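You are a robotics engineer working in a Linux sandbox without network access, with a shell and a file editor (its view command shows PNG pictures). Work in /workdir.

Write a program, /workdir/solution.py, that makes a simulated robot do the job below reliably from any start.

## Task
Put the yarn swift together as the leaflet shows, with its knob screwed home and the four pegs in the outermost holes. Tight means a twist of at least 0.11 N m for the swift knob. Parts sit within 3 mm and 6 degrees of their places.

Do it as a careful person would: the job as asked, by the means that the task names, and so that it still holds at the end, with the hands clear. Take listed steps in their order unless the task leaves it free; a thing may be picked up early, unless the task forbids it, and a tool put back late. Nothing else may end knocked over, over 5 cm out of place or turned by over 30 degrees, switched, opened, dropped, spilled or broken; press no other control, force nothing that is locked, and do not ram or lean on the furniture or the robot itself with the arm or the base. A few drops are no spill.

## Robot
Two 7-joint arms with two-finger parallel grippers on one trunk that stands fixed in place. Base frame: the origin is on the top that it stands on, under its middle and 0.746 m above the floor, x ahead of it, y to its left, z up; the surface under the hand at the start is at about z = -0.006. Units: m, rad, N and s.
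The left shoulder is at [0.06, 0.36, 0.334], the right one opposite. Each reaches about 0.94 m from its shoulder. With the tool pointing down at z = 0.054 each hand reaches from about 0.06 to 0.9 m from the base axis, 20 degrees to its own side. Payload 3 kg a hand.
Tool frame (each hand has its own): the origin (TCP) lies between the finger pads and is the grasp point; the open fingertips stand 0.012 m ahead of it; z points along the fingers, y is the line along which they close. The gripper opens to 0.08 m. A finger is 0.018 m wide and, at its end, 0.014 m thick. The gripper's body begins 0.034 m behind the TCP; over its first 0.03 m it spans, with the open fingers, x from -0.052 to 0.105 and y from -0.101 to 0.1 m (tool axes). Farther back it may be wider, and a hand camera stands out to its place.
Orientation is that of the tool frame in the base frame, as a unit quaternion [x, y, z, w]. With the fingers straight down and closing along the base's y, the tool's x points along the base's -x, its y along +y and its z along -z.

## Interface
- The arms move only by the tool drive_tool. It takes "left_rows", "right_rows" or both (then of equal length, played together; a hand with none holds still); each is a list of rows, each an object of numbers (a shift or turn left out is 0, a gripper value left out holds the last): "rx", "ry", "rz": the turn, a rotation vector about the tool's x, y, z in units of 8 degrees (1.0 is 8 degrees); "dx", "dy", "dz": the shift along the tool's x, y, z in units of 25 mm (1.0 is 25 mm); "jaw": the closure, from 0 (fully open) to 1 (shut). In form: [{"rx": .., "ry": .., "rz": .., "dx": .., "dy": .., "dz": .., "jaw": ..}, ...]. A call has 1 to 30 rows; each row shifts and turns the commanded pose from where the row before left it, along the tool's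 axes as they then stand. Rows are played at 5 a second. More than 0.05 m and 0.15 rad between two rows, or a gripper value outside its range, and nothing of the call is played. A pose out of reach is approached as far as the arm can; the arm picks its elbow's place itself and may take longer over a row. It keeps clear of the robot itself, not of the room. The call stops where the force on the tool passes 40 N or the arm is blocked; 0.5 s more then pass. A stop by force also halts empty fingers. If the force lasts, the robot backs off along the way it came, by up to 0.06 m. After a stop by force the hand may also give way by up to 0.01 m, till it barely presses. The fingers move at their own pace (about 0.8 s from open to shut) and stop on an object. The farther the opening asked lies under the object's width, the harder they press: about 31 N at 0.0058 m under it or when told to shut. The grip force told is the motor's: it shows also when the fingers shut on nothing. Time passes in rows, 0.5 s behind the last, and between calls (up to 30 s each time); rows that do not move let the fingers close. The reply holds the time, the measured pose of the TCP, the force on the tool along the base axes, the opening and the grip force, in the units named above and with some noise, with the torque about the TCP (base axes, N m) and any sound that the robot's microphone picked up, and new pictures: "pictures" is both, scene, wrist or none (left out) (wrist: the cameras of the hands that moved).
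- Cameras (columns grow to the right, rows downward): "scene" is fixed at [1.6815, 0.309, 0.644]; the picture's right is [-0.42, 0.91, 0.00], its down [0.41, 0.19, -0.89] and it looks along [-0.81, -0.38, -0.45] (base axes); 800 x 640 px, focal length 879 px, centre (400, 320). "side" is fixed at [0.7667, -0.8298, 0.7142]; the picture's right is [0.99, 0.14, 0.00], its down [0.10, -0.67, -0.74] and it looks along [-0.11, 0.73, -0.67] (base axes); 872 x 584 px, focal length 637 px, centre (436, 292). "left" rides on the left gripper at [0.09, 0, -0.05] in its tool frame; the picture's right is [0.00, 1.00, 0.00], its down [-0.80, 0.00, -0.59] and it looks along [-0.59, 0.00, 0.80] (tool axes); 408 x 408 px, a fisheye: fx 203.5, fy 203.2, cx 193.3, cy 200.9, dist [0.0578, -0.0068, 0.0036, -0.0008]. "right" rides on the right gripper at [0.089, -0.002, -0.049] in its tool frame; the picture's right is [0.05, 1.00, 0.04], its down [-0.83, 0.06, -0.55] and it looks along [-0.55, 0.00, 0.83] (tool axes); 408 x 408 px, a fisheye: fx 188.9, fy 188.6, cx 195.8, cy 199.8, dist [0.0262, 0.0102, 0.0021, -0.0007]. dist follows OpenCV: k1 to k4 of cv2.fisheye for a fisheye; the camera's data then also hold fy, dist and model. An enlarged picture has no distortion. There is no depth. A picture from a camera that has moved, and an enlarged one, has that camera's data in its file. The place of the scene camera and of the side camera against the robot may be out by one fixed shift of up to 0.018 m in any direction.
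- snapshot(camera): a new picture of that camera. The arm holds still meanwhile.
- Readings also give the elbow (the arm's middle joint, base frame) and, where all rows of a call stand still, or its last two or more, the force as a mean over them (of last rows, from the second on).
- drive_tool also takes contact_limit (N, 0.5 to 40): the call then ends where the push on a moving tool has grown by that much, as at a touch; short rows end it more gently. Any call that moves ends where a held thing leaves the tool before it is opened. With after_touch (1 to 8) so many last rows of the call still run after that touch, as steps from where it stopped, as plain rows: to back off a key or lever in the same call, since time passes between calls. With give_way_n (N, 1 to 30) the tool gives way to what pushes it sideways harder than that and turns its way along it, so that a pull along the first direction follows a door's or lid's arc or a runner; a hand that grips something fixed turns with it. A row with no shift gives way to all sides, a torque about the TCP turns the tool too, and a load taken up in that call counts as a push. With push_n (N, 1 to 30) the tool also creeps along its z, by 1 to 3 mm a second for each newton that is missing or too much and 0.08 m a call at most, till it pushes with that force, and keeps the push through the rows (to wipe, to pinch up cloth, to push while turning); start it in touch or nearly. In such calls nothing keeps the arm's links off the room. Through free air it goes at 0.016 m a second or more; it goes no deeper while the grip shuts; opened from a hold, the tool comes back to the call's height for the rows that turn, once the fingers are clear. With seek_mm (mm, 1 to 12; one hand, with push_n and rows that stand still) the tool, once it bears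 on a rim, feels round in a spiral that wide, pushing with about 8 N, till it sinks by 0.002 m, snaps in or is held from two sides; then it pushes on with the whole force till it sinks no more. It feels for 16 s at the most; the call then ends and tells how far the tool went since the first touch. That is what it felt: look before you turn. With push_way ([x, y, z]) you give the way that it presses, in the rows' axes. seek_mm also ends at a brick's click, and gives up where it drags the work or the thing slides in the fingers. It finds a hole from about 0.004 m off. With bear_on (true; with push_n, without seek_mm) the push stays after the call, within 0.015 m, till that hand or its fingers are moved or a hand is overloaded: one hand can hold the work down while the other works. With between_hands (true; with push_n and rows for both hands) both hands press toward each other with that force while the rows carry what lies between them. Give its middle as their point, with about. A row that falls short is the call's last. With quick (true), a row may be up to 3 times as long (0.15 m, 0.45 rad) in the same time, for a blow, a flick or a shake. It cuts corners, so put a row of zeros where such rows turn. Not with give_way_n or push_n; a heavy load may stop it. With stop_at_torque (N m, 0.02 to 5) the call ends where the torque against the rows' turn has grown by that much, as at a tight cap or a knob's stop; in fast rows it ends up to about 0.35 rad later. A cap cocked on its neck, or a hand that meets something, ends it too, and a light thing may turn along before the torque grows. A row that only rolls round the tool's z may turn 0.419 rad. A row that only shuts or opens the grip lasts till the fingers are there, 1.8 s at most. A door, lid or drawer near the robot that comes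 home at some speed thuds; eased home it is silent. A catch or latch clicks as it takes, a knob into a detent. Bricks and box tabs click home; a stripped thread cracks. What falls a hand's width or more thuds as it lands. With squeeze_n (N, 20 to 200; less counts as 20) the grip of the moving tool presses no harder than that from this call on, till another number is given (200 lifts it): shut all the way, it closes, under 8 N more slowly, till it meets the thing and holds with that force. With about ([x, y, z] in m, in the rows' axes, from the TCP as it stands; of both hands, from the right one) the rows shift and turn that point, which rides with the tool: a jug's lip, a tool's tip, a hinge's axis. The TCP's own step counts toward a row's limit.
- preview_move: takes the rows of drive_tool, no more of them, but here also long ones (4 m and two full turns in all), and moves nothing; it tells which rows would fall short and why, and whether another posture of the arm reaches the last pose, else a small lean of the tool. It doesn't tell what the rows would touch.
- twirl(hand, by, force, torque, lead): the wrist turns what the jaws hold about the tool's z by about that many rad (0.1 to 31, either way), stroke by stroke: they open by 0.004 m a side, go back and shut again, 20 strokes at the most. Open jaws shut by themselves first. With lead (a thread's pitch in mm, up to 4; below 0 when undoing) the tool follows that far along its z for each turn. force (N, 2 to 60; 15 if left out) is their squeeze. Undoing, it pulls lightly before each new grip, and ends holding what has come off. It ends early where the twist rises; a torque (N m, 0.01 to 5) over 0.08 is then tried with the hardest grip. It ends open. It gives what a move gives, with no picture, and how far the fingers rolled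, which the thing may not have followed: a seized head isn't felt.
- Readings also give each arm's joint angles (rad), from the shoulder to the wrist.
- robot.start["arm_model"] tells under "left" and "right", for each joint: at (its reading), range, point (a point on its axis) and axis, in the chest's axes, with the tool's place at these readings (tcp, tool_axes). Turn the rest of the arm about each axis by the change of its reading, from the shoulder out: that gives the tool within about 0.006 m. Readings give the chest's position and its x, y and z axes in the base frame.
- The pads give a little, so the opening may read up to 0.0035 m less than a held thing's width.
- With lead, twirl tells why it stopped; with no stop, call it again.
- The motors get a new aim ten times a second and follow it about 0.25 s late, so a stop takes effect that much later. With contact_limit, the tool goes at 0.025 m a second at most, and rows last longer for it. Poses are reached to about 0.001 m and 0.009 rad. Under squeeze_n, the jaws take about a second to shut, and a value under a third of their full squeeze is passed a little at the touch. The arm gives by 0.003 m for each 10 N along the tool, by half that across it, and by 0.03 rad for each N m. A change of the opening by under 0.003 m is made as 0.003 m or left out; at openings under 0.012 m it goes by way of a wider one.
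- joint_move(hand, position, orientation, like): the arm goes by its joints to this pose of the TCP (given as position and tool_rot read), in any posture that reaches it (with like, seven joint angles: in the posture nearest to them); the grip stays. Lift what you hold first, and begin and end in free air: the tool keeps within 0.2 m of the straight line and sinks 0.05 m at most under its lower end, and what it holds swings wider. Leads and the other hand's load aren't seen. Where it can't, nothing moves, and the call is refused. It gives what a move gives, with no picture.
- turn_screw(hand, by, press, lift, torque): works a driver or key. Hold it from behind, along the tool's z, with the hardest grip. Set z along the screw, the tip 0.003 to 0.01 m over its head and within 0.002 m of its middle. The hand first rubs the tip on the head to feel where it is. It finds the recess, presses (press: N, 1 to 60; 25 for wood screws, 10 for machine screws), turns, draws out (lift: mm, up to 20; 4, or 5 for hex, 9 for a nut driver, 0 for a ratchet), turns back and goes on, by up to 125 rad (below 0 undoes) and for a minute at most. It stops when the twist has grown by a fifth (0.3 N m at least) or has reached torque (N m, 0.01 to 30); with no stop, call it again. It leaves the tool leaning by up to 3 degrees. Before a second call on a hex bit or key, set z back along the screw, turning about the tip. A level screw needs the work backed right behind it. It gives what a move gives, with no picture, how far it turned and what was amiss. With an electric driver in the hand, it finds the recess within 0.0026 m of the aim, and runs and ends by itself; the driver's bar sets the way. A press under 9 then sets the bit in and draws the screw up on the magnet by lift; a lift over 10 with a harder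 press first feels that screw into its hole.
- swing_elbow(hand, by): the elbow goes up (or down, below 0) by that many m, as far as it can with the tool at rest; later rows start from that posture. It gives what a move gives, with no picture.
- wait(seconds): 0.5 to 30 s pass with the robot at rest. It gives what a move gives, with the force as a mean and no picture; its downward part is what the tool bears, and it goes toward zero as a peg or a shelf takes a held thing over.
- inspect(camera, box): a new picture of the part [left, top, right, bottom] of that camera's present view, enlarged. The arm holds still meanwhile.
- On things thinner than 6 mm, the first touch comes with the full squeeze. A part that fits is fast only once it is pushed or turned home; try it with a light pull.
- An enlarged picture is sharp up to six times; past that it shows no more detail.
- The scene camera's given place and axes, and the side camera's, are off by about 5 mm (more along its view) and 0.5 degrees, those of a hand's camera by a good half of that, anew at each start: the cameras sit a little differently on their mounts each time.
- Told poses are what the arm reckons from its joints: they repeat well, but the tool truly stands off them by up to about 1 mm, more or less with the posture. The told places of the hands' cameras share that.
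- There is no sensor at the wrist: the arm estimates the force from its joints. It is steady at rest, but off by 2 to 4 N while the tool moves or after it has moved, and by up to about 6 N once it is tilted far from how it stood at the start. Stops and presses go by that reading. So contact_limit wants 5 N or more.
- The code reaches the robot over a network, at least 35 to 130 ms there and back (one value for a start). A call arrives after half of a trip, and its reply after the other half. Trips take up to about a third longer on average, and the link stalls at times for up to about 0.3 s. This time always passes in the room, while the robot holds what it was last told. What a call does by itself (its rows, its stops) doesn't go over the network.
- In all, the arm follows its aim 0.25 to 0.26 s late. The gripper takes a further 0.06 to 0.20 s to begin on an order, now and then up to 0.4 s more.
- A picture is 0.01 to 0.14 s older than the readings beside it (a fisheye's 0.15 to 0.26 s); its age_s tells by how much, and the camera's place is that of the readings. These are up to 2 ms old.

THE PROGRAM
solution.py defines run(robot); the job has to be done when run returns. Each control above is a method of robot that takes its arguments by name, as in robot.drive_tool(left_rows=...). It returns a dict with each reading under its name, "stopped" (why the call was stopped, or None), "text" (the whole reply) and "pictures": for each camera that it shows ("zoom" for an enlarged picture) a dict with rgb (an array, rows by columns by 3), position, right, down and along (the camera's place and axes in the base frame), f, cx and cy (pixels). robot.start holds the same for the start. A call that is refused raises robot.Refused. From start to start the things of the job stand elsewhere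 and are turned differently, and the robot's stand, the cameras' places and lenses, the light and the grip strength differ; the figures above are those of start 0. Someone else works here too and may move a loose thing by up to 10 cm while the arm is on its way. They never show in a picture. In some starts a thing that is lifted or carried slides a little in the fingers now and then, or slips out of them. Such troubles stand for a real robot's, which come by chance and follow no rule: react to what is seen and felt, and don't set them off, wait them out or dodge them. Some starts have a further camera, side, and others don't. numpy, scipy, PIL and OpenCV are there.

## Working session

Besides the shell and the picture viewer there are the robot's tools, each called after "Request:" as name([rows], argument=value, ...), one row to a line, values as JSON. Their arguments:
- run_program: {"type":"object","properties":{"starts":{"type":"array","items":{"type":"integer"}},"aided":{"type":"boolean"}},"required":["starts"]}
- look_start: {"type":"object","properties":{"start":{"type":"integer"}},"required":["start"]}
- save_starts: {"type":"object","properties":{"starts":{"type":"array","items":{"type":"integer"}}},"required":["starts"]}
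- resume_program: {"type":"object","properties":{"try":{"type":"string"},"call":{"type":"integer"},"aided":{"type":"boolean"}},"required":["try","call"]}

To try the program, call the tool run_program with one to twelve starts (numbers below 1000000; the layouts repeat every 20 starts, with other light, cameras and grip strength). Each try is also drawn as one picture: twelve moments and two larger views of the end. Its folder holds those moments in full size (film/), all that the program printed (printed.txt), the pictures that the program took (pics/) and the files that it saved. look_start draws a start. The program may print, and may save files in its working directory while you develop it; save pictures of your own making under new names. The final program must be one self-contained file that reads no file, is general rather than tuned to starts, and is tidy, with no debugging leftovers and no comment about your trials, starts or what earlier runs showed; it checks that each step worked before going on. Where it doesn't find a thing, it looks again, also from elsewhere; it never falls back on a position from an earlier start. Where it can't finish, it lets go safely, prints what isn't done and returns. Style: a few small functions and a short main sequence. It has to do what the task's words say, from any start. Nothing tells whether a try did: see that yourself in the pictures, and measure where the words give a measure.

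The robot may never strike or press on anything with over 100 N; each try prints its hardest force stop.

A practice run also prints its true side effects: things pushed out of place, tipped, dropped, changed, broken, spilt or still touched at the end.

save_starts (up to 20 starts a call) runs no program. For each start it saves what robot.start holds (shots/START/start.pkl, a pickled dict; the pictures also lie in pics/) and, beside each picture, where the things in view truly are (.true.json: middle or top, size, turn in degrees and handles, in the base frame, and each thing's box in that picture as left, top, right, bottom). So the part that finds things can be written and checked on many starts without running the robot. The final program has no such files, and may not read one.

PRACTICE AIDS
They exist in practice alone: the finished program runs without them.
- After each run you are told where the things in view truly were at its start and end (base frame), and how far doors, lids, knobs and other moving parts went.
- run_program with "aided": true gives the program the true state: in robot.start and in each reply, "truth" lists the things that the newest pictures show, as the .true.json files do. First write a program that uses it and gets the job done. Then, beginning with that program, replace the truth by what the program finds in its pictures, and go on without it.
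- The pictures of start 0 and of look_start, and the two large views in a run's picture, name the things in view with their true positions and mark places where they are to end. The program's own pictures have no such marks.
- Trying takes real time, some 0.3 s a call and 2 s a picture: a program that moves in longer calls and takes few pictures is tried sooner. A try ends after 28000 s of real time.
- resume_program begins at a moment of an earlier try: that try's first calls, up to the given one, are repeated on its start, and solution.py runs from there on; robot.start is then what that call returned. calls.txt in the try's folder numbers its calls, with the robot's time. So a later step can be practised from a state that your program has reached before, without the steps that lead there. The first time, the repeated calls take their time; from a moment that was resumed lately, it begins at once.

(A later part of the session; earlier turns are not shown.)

```bash
cd /workdir && ls && ls src runs && cat src/10_geometry.py src/20_parts.py
```

```text
base0.py
cal3.pkl
dev_dims.py
geom_old.py
kin0.py
mont.py
pics
runs
shots
solution.py
src
start0
t1.py
t2.py
t3.py
t4.py
truth.py
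v
runs:
003_start17
005_start0
006_start0
007_start3
007_start7
008_start19
008_start7

src:
10_geometry.py
20_parts.py
30_vision.py
40_hand.py
"""Assemble the yarn swift: feet, spacer, arms, ring, knob and four pegs.

Every part is found by fitting its edges to pictures of the hand cameras, is measured
again in the fingers, is lowered into place by touch and is then checked by sight.
"""
import itertools
from collections import namedtuple

import cv2
import numpy as np
from numpy.linalg import inv, norm
from scipy import ndimage
from scipy.spatial.transform import Rotation

MM = 0.001
DEG = np.pi / 180
X, Y, Z = np.eye(3)
RANDOM = np.random.default_rng(0)


# ---------------------------------------------------------------- poses (4 x 4 matrices)

def shift(vector):
    pose = np.eye(4)
    pose[:3, 3] = vector
    return pose


def turn(rotvec):
    pose = np.eye(4)
    pose[:3, :3] = cv2.Rodrigues(np.asarray(rotvec, float))[0]
    return pose


def turn_about(point, rotvec):
    return shift(point) @ turn(rotvec) @ shift(-np.asarray(point))


def rotvec_of(pose):
    return Rotation.from_matrix(pose[:3, :3]).as_rotvec()


def apply(pose, points):
    return np.asarray(points) @ pose[:3, :3].T + pose[:3, 3]


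def unit(vectors):
    return vectors / (norm(vectors, axis=-1, keepdims=True) + 1e-12)


def swing(start, end):
    """The shortest rotation vector that takes one direction to another."""
    axis = np.cross(start, end)
    return unit(axis) * np.arctan2(norm(axis), np.dot(start, end))


def heading(vector):
    return np.arctan2(vector[1], vector[0])


def wrap(angle, period=2 * np.pi):
    return (angle + period / 2) % period - period / 2


# ---------------------------------------------------------------- shapes

def edge_rows(points, tangents, faces_a, faces_b, sharp):
    """Edge samples: point, tangent, the normals of both faces and whether it is a crease."""
    columns = [np.broadcast_to(c, points.shape) for c in (points, tangents, faces_a, faces_b)]
    return np.column_stack(columns + [np.full(len(points), sharp)])


def box_edges(low, high):
    corners, axes = np.array([low, high], float), np.eye(3)
    for along, i, j in itertools.product(range(3), (0, 1), (0, 1)):
        a, b = (along + 1) % 3, (along + 2) % 3
        length = high[along] - low[along]
        count = int(1.7 * np.sqrt(length)) + 1
        steps = low[along] + length * (np.arange(count) + 0.5) / count
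        points = np.outer(steps, axes[along]) + corners[i, a] * axes[a] + corners[j, b] * axes[b]
        yield edge_rows(points, axes[along], (2 * i - 1) * axes[a], (2 * j - 1) * axes[b], True)


def spokes(count, phase=0.0):
    angles = 2 * np.pi * (np.arange(count) + phase) / count
    return np.outer(np.cos(angles), X) + np.outer(np.sin(angles), Y)


def hole_edges(x, z, radius, facing):
    out = spokes(20)
    return edge_rows(x * X + z * Z + radius * out, np.cross(Z, out), facing * Z, facing * Z, True)


def turned_edges(profile, sides, crease):
    """Edges of a body turned about z; the profile lists (radius, height) from below."""
    corner, facet = spokes(sides), spokes(sides, 0.5)
    flat = np.cos(np.pi / sides)
    below = np.broadcast_to(-Z, facet.shape)
    for (r, z), (r_next, z_next) in zip(profile, [*profile[1:], (0, profile[-1][1])]):
        above = unit((z_next - z) * facet + (r - r_next) * flat * Z)
        rim, rim_next = r * corner + z * Z, r_next * corner + z_next * Z
        sharp = above[0] @ below[0] < np.cos(crease)
        for share in (np.arange(48 // sides) + 0.5) / (48 // sides):
            points = rim + share * (np.roll(rim, -1, 0) - rim)
            yield edge_rows(points, np.cross(Z, facet), below, above, sharp)
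        count = int(np.ceil(2.3 * np.sqrt(z_next - z)))
        for share in (np.arange(count) + 0.5) / max(count, 1):
            points = rim + share * (rim_next - rim)
            yield edge_rows(points, unit(rim_next - rim), np.roll(above, 1, 0), above, False)
        below = above


def box_distance(points, boxes):
    """Distance from each point to the nearest of the boxes."""
    beyond = np.maximum(boxes[:, None, 0] - points, points - boxes[:, None, 1]).clip(0)
    return np.sqrt(np.einsum("bpk,bpk->bp", beyond, beyond).min(0, initial=np.inf))


class Solid:
    """Boxes (low and high corner) and a turned profile, in mm."""

    def __init__(self, boxes=(), profile=()):
        self.boxes, self.profile = np.reshape(boxes, (-1, 2, 3)), np.reshape(profile, (-1, 2))

    def hides(self, points, eye, margin):
        """Whether the solid, grown by the margin, lies between each point and the eye."""
        rays = unit(eye - points) + 1e-9
        hidden = np.zeros(len(points), bool)

        def crossing(low, high):
            a, b = (low - margin - points) / rays, (high + margin - points) / rays
            return (np.minimum(a, b).max(1).clip(0),
                    np.minimum(np.maximum(a, b).min(1), norm(eye - points, axis=1)))

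        for box in self.boxes:
            hidden |= np.less(*crossing(*box))
        if len(self.profile):
            radii, heights = self.profile.T
            side = radii.max() * (X + Y)
            near, far = crossing(heights[0] * Z - side, heights[-1] * Z + side)
            met = near < far
            depths = np.linspace(near[met], far[met], 24)[..., None]
            x, y, z = np.moveaxis(points[met] + depths * rays[met], -1, 0)
            hidden[met] |= (np.hypot(x, y) < np.interp(z, heights, radii) + margin).any(0)
        return hidden


class Shape(Solid):
    """A solid with the edges that it shows, the mouths of its holes among them."""

    def __init__(self, boxes=(), profile=(), holes=(), lines=(), sides=48, crease=40 * DEG):
        super().__init__(boxes, [(r * np.cos(np.pi / sides), z) for r, z in profile])
        rows = [edge for box in boxes for edge in box_edges(*box)] + list(lines)
        rows += turned_edges(profile, sides, crease) if profile else []
        rows = np.vstack(rows)
        for side in (0.2, -0.2):
            beside = rows[:, :3] + side * (rows[:, 6:9] - rows[:, 9:12])
            rows = rows[box_distance(beside, self.boxes) > 0]
        rows = np.vstack([rows] + [hole_edges(*hole) for hole in holes])
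        self.points, self.tangents, self.faces_a, self.faces_b = np.hsplit(rows[:, :12], 4)
        self.sharp = rows[:, 12] > 0
        self.bounds = np.array([self.points.min(0), self.points.max(0)])
        self.cloud = self.points[np.unique(self.points // 5, axis=0, return_index=True)[1]]


class Part:
    """A thing of some kind and size at a pose in the base frame."""

    def __init__(self, kind, pose, scale=1.0):
        self.kind, self.shape, self.pose, self.scale = kind, kind.shape, pose, scale

    def at(self, pose):
        return Part(self.kind, pose, self.scale)

    def point(self, local):
        return apply(self.pose, np.asarray(local) * self.scale * MM)

    def local(self, points):
        return (points - self.pose[:3, 3]) @ self.pose[:3, :3] / (self.scale * MM)

    @property
    def centre(self):
        return self.point(self.shape.bounds.mean(0))

    @property
    def cloud(self):
        return self.point(self.shape.cloud)

    def hides(self, points, eye, margin):
        return self.shape.hides(self.local(points), self.local(eye), margin)

    def outline(self, eye, others=()):
        """Indices of the edge samples that show as lines when seen from the eye."""
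        shape = self.shape
        rays = unit(self.local(eye) - shape.points)
        a, b = (rays * shape.faces_a).sum(1), (rays * shape.faces_b).sum(1)
        seen = np.flatnonzero(np.where(shape.sharp, np.maximum(a, b) > 0.1, a * b < 0))
        for part, margin in [(self, -0.15)] + [(other, 0.3) for other in others]:
            seen = seen[~part.hides(self.point(shape.points[seen]), eye, margin)]
        return seen


# ---------------------------------------------------------------- the kit (mm at full size)

# period: the turn about z that leaves it alike (0: round); marks: (x, z, radius) of the
# spots that are enlarged to measure it; width and grips: the width between the fingers and
# the (x, z, cost) of grasp points; seat: its height in the swift; entry: how far above its
# seat it meets the spindle or hole.
Kind = namedtuple("Kind", "name shape period marks width grips seat entry",
                  defaults=(2 * np.pi, (), 0, (), 0, 0))
BEVEL = 0.08
SPINDLE_TOP = 101.4
OUTER_HOLE = 150


def lapped_bar(length, width, height, notch_up):
    """The three boxes of a bar with a half lap in its middle."""
    end, side, top, lap = length / 2 - BEVEL, width / 2 - BEVEL, height - BEVEL, width / 2 + 0.65
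    low, high = (0, height / 2 - 0.25) if notch_up else (height / 2 + 0.25, top)
    return [((-end, -side, 0), (-lap, side, top)), ((lap, -side, 0), (end, side, top)),
            ((-lap, -side, low), (lap, side, high))]


def swift_arm(name, notch_up):
    holes = [(x, z, 4.8, facing) for x in (-OUTER_HOLE, -110, 110, OUTER_HOLE)
             for z, facing in ((18, 1), (0, -1))]
    holes += [(0, 8.8, 4.8, 1), (0, 0, 4.8, -1)] if notch_up else [(0, 18, 4.8, 1), (0, 9.2, 4.8, -1)]
    grips = [(side * x, 15.5, (x / 80) ** 2) for x in (32, 50, 70, 90, 130) for side in (-1, 1)]
    return Kind(name, Shape(lapped_bar(330, 30, 18, notch_up), holes=holes), np.pi,
                [(0, 12, 36), (-125, 12, 48), (125, 12, 48)], 30, grips,
                64, SPINDLE_TOP - (64 if notch_up else 73))


FOOT = Kind("spindle foot",
            Shape(lapped_bar(220, 36, 24, True), [(4, 12), (4, SPINDLE_TOP - 1.8), (3, SPINDLE_TOP)]),
            np.pi, [(0, 96, 16), (0, 20, 100)])
CROSS = Kind("cross foot",
             Shape(lapped_bar(220, 36, 24, False), holes=[(0, 24, 4.75, 1), (0, 12.2, 4.75, -1)]),
             np.pi, [(0, 18, 38), (-95, 18, 38), (95, 18, 38)], 36,
             [(side * x, 19, (x / 80) ** 2) for x in (64, 70, 85) for side in (-1, 1)],
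             0, SPINDLE_TOP - 12)
SPACER = Kind("spacer",
              Shape(profile=[(20, 0), (20, 10), (15, 14), (15, 26), (20, 30), (20, 40)],
                    holes=[(0, 40, 4.5, 1), (0, 0, 4.5, -1)]),
              0, [(0, 22, 32)], 40, [(0, 43, 0), (0, 35, 1)], 24, SPINDLE_TOP - 24)
LOWER_ARM = swift_arm("lower arm", True)
UPPER_ARM = swift_arm("upper arm", False)
RING = Kind("ring", Shape(profile=[(16, 0), (16, 8)], holes=[(0, 8, 4.5, 1), (0, 0, 4.5, -1)]),
            0, [(0, 4, 24)], 32, [(0, 14.5, 0), (0, 16, 1.5)], 82, SPINDLE_TOP - 82)
KNOB = Kind("knob",
            Shape(profile=[(12, 0), (12, 4), (17, 7), (17, 16), (16, 20), (3, 22.5)],
                  holes=[(0, 0, 4.2, -1)], sides=12, crease=12 * DEG),
            30 * DEG, [(0, 12, 27)], 33, [(0, 18, 0)], 90, SPINDLE_TOP - 90)
PEG = Kind("peg",
           Shape(profile=[(3, 0), (4.4, 2.4), (4.4, 16), (8, 16), (8, 20), (7, 24), (7, 82),
                          (9, 87), (9, 93), (5, 98)]),
           0, [(0, 52, 56), (0, 14, 22)], 14, [(0, 71, 0), (0, 60, 0.5), (0, 76, 0.7)], 66, 16)
BOARD = Kind("board", Shape([((-400, -160, -8), (400, 160, 0)), ((178, 100, 0), (357, 130, 18))]))
LEAFLET = Kind("leaflet", Shape([((-210, 0, 0), (210, 4, 300))]))
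LEAFLET.shape.cloud = np.mgrid[-210:211:15, 0:1, 0:301:15].reshape(3, -1).T
LEAFLET_LEAN = 30 * DEG


# ---------------------------------------------------------------- the hand (mm, tool frame)

CAMERA_BOXES = [((68, -25, -95), (120, 25, -36)), ((30, -12, -115), (90, 12, -62))]


def hand_boxes(gap):
    """The hand without its camera, with the fingers that far apart."""
    y = gap / MM / 2
    finger = np.array([((-9, y, -7), (9, y + 14, 12)), ((-11, y + 4, -22), (11, y + 21, -7)),
                       ((-11, y + 10, -36), (11, y + 27, -22))])
    body = [((-25, -101, -60), (25, 101, -35)), ((-32, -104, -115), (32, 104, -60)),
            ((-52, -18, -88), (-25, 18, -42)), ((-70, -50, -150), (50, 85, -115)),
            ((-50, -50, -290), (50, 50, -150))]
    return np.concatenate([finger, np.sort(finger * [1, -1, 1], axis=1), body])


def pad_edges():
    """The edges of the black pads of the open fingers, as their camera sees them."""
    near_top, near_end, far_top = np.array([(9, 49.4, -5.2), (9, 49.4, 10.05), (-8.6, 48, -5.2)])
    lines = [(near_top, near_end)] + [(c, c - 7 * Y) for c in (near_top, near_end, far_top)]
    for (start, end), mirror in itertools.product(lines, ([1, 1, 1], [1, -1, 1])):
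        points = np.linspace(start, end, 14)[2:-2] * mirror
        yield edge_rows(points, unit(points[1] - points[0]), X, X, True)


PADS = Kind("finger pads", Shape(lines=pad_edges()))
```

```bash
cd /workdir && cat src/30_vision.py src/40_hand.py
```

```text
# ---------------------------------------------------------------- pictures and edge fitting

def camera_pose(picture):
    pose = shift(picture["position"])
    axes = np.column_stack([picture["right"], picture["down"], picture["along"]])
    pose[:3, :3] = Rotation.from_matrix(axes).as_matrix()
    return pose


def project(picture, camera, points):
    """Pixels of points in a picture taken from that pose, and which of them lie in it."""
    x, y, z = np.moveaxis((points - camera[:3, 3]) @ camera[:3, :3], -1, 0)
    if picture.get("model") == "fisheye":
        radius = np.hypot(x, y) + 1e-9
        angle = np.arctan2(radius, z)
        gain = angle * np.polyval([*picture["dist"][::-1], 1], angle ** 2) / radius
        ahead = angle < 0.98
    else:
        gain, ahead = 1 / np.maximum(z, 1e-3), z > 0.01
    u = picture["f"] * gain * x + picture["cx"]
    v = picture.get("fy", picture["f"]) * gain * y + picture["cy"]
    rows, columns = picture["rgb"].shape[:2]
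    inside = ahead & (u > 3) & (u < columns - 4) & (v > 3) & (v < rows - 4)
    return np.stack([u, v], -1), inside


class View:
    """A picture, the tool pose and camera mount that it was taken with, and what hid the view."""

    def __init__(self, picture, tool, mount, blockers=()):
        self.picture, self.tool, self.mount, self.blockers = picture, tool, mount, list(blockers)
        self.camera = tool @ mount
        self.image = cv2.GaussianBlur(picture["rgb"].astype(np.float32), (0, 0), 0.7)

    def colours(self, grid, camera=None):
        """The colours at a two-dimensional array of points, and which are in the picture."""
        pixels, inside = project(self.picture, self.camera if camera is None else camera, grid)
        return cv2.remap(self.image, pixels.astype(np.float32), None, cv2.INTER_LINEAR,
                         borderMode=cv2.BORDER_REPLICATE), inside


Edges = namedtuple("Edges", "points across pixel offsets strengths")
Fit = namedtuple("Fit", "part support correction")


def find_edges(part, view, camera, others, span):
    """Search the picture across each visible edge sample; offsets are in m at the part."""
    eye = camera[:3, 3]
    seen = part.outline(eye, [*others, *view.blockers])
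    seen = seen[project(view.picture, camera, part.point(part.shape.points[seen]))[1]]
    if len(seen) < 6:
        return None
    points = part.point(part.shape.points[seen])
    rays = unit(points - eye)
    across = unit(np.cross(rays, part.shape.tangents[seen] @ part.pose[:3, :3].T))
    ends = project(view.picture, camera, np.stack([points, points + MM * across]))[0]
    pixel = MM / norm(ends[1] - ends[0], axis=1, keepdims=True)
    step = np.maximum(span / 20, 0.6 * pixel)
    offsets = step * np.arange(-22, 23)
    line = points[:, None] + offsets[..., None] * across[:, None]
    aside = (np.cross(across, rays) * np.maximum(2 * pixel, step))[:, None]
    left, middle, right = (view.colours(line + side * aside, camera)[0] for side in (-1, 0, 1))
    colour = (left + middle + right) / 3
    change = norm(colour[:, 2:] - colour[:, :-2], axis=2)
    before, here, after = change[:, :-2], change[:, 1:-1], change[:, 2:]
    peak = (here > before) & (here >= after)
    between = peak * 0.5 * (before - after) / np.minimum(before + after - 2 * here, -1e-6)
    slant = norm(left - right, axis=2)[:, 2:-2]
    contrast = (here - 0.5 * slant).clip(0) / (norm(colour[:, 2:-2], axis=2) + 40)
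    strengths = peak * contrast ** 2 / (contrast ** 2 + 0.03 ** 2)
    best = np.argsort(-strengths, axis=1)[:, :5]
    return Edges(points, across, pixel, np.take_along_axis(offsets[:, 2:-2] + between * step, best, 1),
                 np.take_along_axis(strengths, best, 1))


def best_of_scatter(score, spread, rounds=5, count=200):
    """Maximise a score of many trials at once by sampling ever closer round the best."""
    best = np.zeros(len(spread))
    for _ in range(rounds):
        trials = np.vstack([best, best + spread * RANDOM.normal(size=(count, len(spread)))])
        elite = trials[np.argsort(-score(trials))[:count // 12]]
        best, spread = elite[0], 0.8 * elite.std(0)
    return best


def rough_step(slopes, edges, spread, width):
    """The change of pose that lays most edge samples on edges, by a wide search."""
    def score(trials):
        moves = (slopes @ trials.T).astype(np.float32)
        miss = (edges.offsets.T[..., None].astype(np.float32) - moves) / np.float32(width)
        return (edges.strengths.T[..., None].astype(np.float32) / (1 + miss * miss)).max(0).sum(0)

    return best_of_scatter(score, spread)


def fine_step(slopes, edges, state, slack, step, span):
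    """Weighted least squares onto the nearest edges, held back by the slack."""
    for share in (0.3, 0.25, 0.2, 0.15, 0.15):
        width = np.maximum(share * span, edges.pixel)
        miss = (edges.offsets - (slopes @ step)[:, None]) / width
        pulls = edges.strengths * np.exp(-0.5 * miss ** 2)
        total = pulls.sum(1) + 1e-9
        weights = 0.2 * total / (total + 0.3) / width[:, 0] ** 2
        step = np.linalg.solve((slopes.T * weights) @ slopes + np.diag(slack ** -2),
                               slopes.T @ (weights * (pulls * edges.offsets).sum(1) / total)
                               - state / slack ** 2)
    return step


def fit(part, views, others=(), shifts=4 * MM, turns=6 * DEG, stretch=0.0, mount=(0, 0)):
    """Fit a part's edges to pictures; its support is the share of them that were found.

    The part may shift, turn and stretch, and the camera's mount shift and turn, by about the
    amounts given. Each posture of the arm is allowed a small error of its own.
    """
    postures = np.unique([next(i for i, other in enumerate(views)
                               if abs(other.tool - view.tool).max() < 0.004) for view in views],
                         return_inverse=True)[1]
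    slack = 1e-9 + np.r_[shifts * np.ones(3), turns * np.ones(3), stretch, np.repeat(mount, 3),
                         np.full(3 * postures.max() + 3, 0.3 * MM * (postures.max() > 0))]
    state, span = np.zeros(len(slack)), 2.5 * max(np.max(shifts), mount[0])
    while True:
        pose = shift(state[:3]) @ turn_about(part.centre, state[3:6]) @ part.pose
        moved = Part(part.kind, pose, part.scale * (1 + state[6]))
        correction = shift(state[7:10]) @ turn(state[10:13])
        slopes, found = [], []
        for view, posture in zip(views, postures):
            camera = shift(state[13:].reshape(-1, 3)[posture]) @ view.tool @ correction @ view.mount
            edges = find_edges(moved, view, camera, others, span)
            if edges:
                found.append(edges)
                slopes.append(edge_slopes(moved, view, edges, np.eye(postures.max() + 1)[posture]))
        if not found:
            return Fit(part, 0.0, np.eye(4))
        slopes, edges = np.vstack(slopes), Edges(*map(np.vstack, zip(*found)))
        if span < max(0.5 * MM, 2 * np.median(edges.pixel)):
            met = (abs(edges.offsets) < 0.9 * edges.pixel + 0.15 * MM) & (edges.strengths > 0.2)
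            return Fit(moved, met.any(1).sum() / (len(met) + 5), correction)
        step = np.zeros(len(slack))
        if span > 3 * MM:
            spread = np.minimum(slack, 0.25 * span / (slopes.std(0) + 1e-9))
            some = slice(None, None, len(slopes) // 250 + 1)
            step = rough_step(slopes[some], Edges(*(e[some] for e in edges)), spread, span / 6)
        state = state + fine_step(slopes, edges, state, slack, step, span)
        span *= 0.6


def edge_slopes(part, view, edges, posture):
    """How far each edge sample moves across itself for a change of each unknown of a fit."""
    points, across, axes = edges.points, edges.across, view.tool[:3, :3]
    return np.column_stack([across, np.cross(points - part.centre, across),
                            ((points - part.pose[:3, 3]) * across).sum(1), -across @ axes,
                            -np.cross(points - view.tool[:3, 3], across) @ axes,
                            -np.kron(posture, across)])


# ---------------------------------------------------------------- the arms

class Trouble(Exception):
    """A step did not go as planned."""


POINT_DOWN = turn(np.pi * Y)
OPEN = 0.08


class Kinematics:
    """One arm's joints, from the model that the robot tells."""

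    def __init__(self, model, chest):
        self.zero, self.limits = np.array(model["at"]), np.array(model["range"])
        self.points, self.axes = np.add(model["point"], chest), unit(np.array(model["axis"]))
        self.tool = shift(np.add(model["tcp"], chest))
        self.tool[:3, :3] = Rotation.from_matrix(np.transpose(model["tool_axes"])).as_matrix()

    def forward(self, joints):
        """The tool's pose and every joint's point and axis."""
        pose, points, axes = np.eye(4), [], []
        for point, axis, angle in zip(self.points, self.axes, joints - self.zero):
            points.append(apply(pose, point))
            axes.append(pose[:3, :3] @ axis)
            pose = pose @ turn_about(point, axis * angle)
        return pose @ self.tool, np.array(points), np.array(axes)

    def solve(self, goal):
        """Joint angles with the elbow up and well inside all limits, or None."""
        to_wrist = goal[:3, 3] - 0.207 * goal[:3, 2] - self.points[0]
        if norm(to_wrist) > 0.805:
            return None
        joints = np.array([heading(to_wrist) * self.axes[0, 2], 0.4, 0, 1.8, 0, 0.95, 0])
        twist = rotvec_of(inv(self.forward(joints)[0]) @ goal)[2]
        joints[6] = twist * (self.axes[6] @ self.tool[:3, 2])
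        for _ in range(14):
            pose, points, axes = self.forward(joints)
            miss = np.r_[goal[:3, 3] - pose[:3, 3], rotvec_of(goal @ inv(pose))]
            if norm(miss) < 1e-4:
                middle = self.limits[6].mean()
                joints[6] = middle + wrap(joints[6] - middle)
                return joints if self.room(joints) > 0 else None
            slopes = np.c_[np.cross(axes, pose[:3, 3] - points), axes].T
            slopes[:, 2] = 0
            step = slopes.T @ np.linalg.solve(slopes @ slopes.T + 1e-5 * np.eye(6), miss)
            joints = joints + step * min(1, 0.5 / abs(step).max())
        return None

    def room(self, joints):
        """How far the arm is from a joint limit, a straight elbow or a straight wrist."""
        to_limit = np.minimum(joints - self.limits[:, 0], self.limits[:, 1] - joints).min()
        return min(to_limit - 0.04, joints[3] - 0.62, joints[5] - 0.1)


class Hand:
    """One arm with its gripper and camera."""

    def __init__(self, robot, side):
        self.robot, self.side, self.reply = robot, side, robot.start
        self.arm = Kinematics(robot.start["arm_model"][side], robot.start["chest position"])
        self.shoulder = self.arm.points[0]
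        self.lens = robot.start["pictures"][side]
        self.mount = inv(self.tool) @ camera_pose(self.lens)
        self.told_mount = self.mount
        self.aim = self.tool
        self.load = None

    def reading(self, name):
        return np.array(self.reply[f"{self.side}_{name}"])

    @property
    def tool(self):
        pose = shift(self.reading("position"))
        pose[:3, :3] = Rotation.from_quat(self.reading("tool_rot")).as_matrix()
        return pose

    @property
    def gap(self):
        return float(self.reading("finger_gap"))

    def play(self, rows, **options):
        self.reply = self.robot.drive_tool(**{self.side + "_rows": rows}, **options)
        if self.reply["stopped"]:
            self.aim = self.tool
        return not self.reply["stopped"]

    def drive(self, goal, speed=0.12, **options):
        """Go straight to a pose; False if the move was stopped on the way."""
        way = goal[:3, 3] - self.aim[:3, 3]
        twist = rotvec_of(inv(self.aim) @ goal)
        count = int(max(norm(way) * 5 / speed, norm(twist) / 0.1)) + 1
        rows = []
        for index in range(count):
            axes = (self.aim @ turn(twist * index / count))[:3, :3]
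            values = np.r_[way @ axes / 0.025, twist / (8 * DEG)] / count
            rows.append(dict(zip(("dx", "dy", "dz", "rx", "ry", "rz"), values.tolist())))
        if not all(self.play(rows[i:i + 30], **options) for i in range(0, count, 30)):
            return False
        arrived = norm(self.tool[:3, 3] - goal[:3, 3]) < 5 * MM
        self.aim = goal if arrived else self.tool
        return arrived

    def jump(self, goal):
        """Go to a pose by the joints."""
        joints = self.arm.solve(goal)
        if joints is None:
            raise Trouble(f"the {self.side} hand does not reach there")
        try:
            self.reply = self.robot.joint_move(
                hand=self.side, position=goal[:3, 3].tolist(), like=joints.tolist(),
                orientation=Rotation.from_matrix(goal[:3, :3]).as_quat().tolist())
        except self.robot.Refused as refusal:
            raise Trouble(f"a move was refused: {refusal}") from None
        self.aim = self.tool if self.reply["stopped"] else goal
        if self.reply["stopped"]:
            raise Trouble(f"a move was stopped: {self.reply['stopped']}")

    def set_gap(self, gap):
        self.play([{"jaw": float(np.clip(1 - gap / OPEN, 0, 1))}])

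    def rest(self):
        """Stand still for long enough that the next picture shows the arm at rest."""
        self.reply = self.robot.wait(seconds=0.5)

    def body(self, tool):
        return Part(Kind("hand", Solid(hand_boxes(self.gap))), tool)

    def sees(self, point):
        return bool(project(self.lens, self.tool @ self.mount, point)[1])

    def look(self, point=None, radius=None):
        """A picture enlarged round a point, or the whole picture."""
        if point is None:
            picture = self.robot.snapshot(camera=self.side)["pictures"][self.side]
        else:
            camera = self.tool @ self.mount
            size = self.lens["rgb"].shape[0]
            middle = project(self.lens, camera, point)[0].clip(10, size - 10)
            half = max(size / 12, self.lens["f"] * np.arctan2(radius, norm(point - camera[:3, 3])))
            box = np.r_[middle - half, middle + half].clip(0, size)
            picture = self.robot.inspect(camera=self.side, box=box.tolist())["pictures"]["zoom"]
        tool = camera_pose(picture) @ inv(self.told_mount)
        return View(picture, tool, self.mount, [self.body(tool)])

    def look_at(self, part, margin=0.0):
        """Enlarged pictures of the first two of a part's marks that are in view."""
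        marks = [(part.point([x, 0, z]), radius * MM + margin) for x, z, radius in part.kind.marks]
        in_view = [mark for mark in marks if self.sees(mark[0])] or marks
        return [self.look(*mark) for mark in in_view[:2]]

    def calibrate_on_pads(self):
        """Correct the camera's told place by where it sees the open fingers."""
        views = [self.look(apply(self.tool, side * 0.046 * Y), 0.024) for side in (-1, 1)]
        best = max((fit(Part(PADS, views[0].tool), [View(v.picture, v.tool, v.mount) for v in views],
                        shifts=0, turns=0, mount=(2.5 * MM, 0.15 * DEG)) for _ in range(6)),
                   key=lambda found: found.support)
        if best.support > 0.6:
            self.mount = best.correction @ self.mount
        return best.support > 0.6
```

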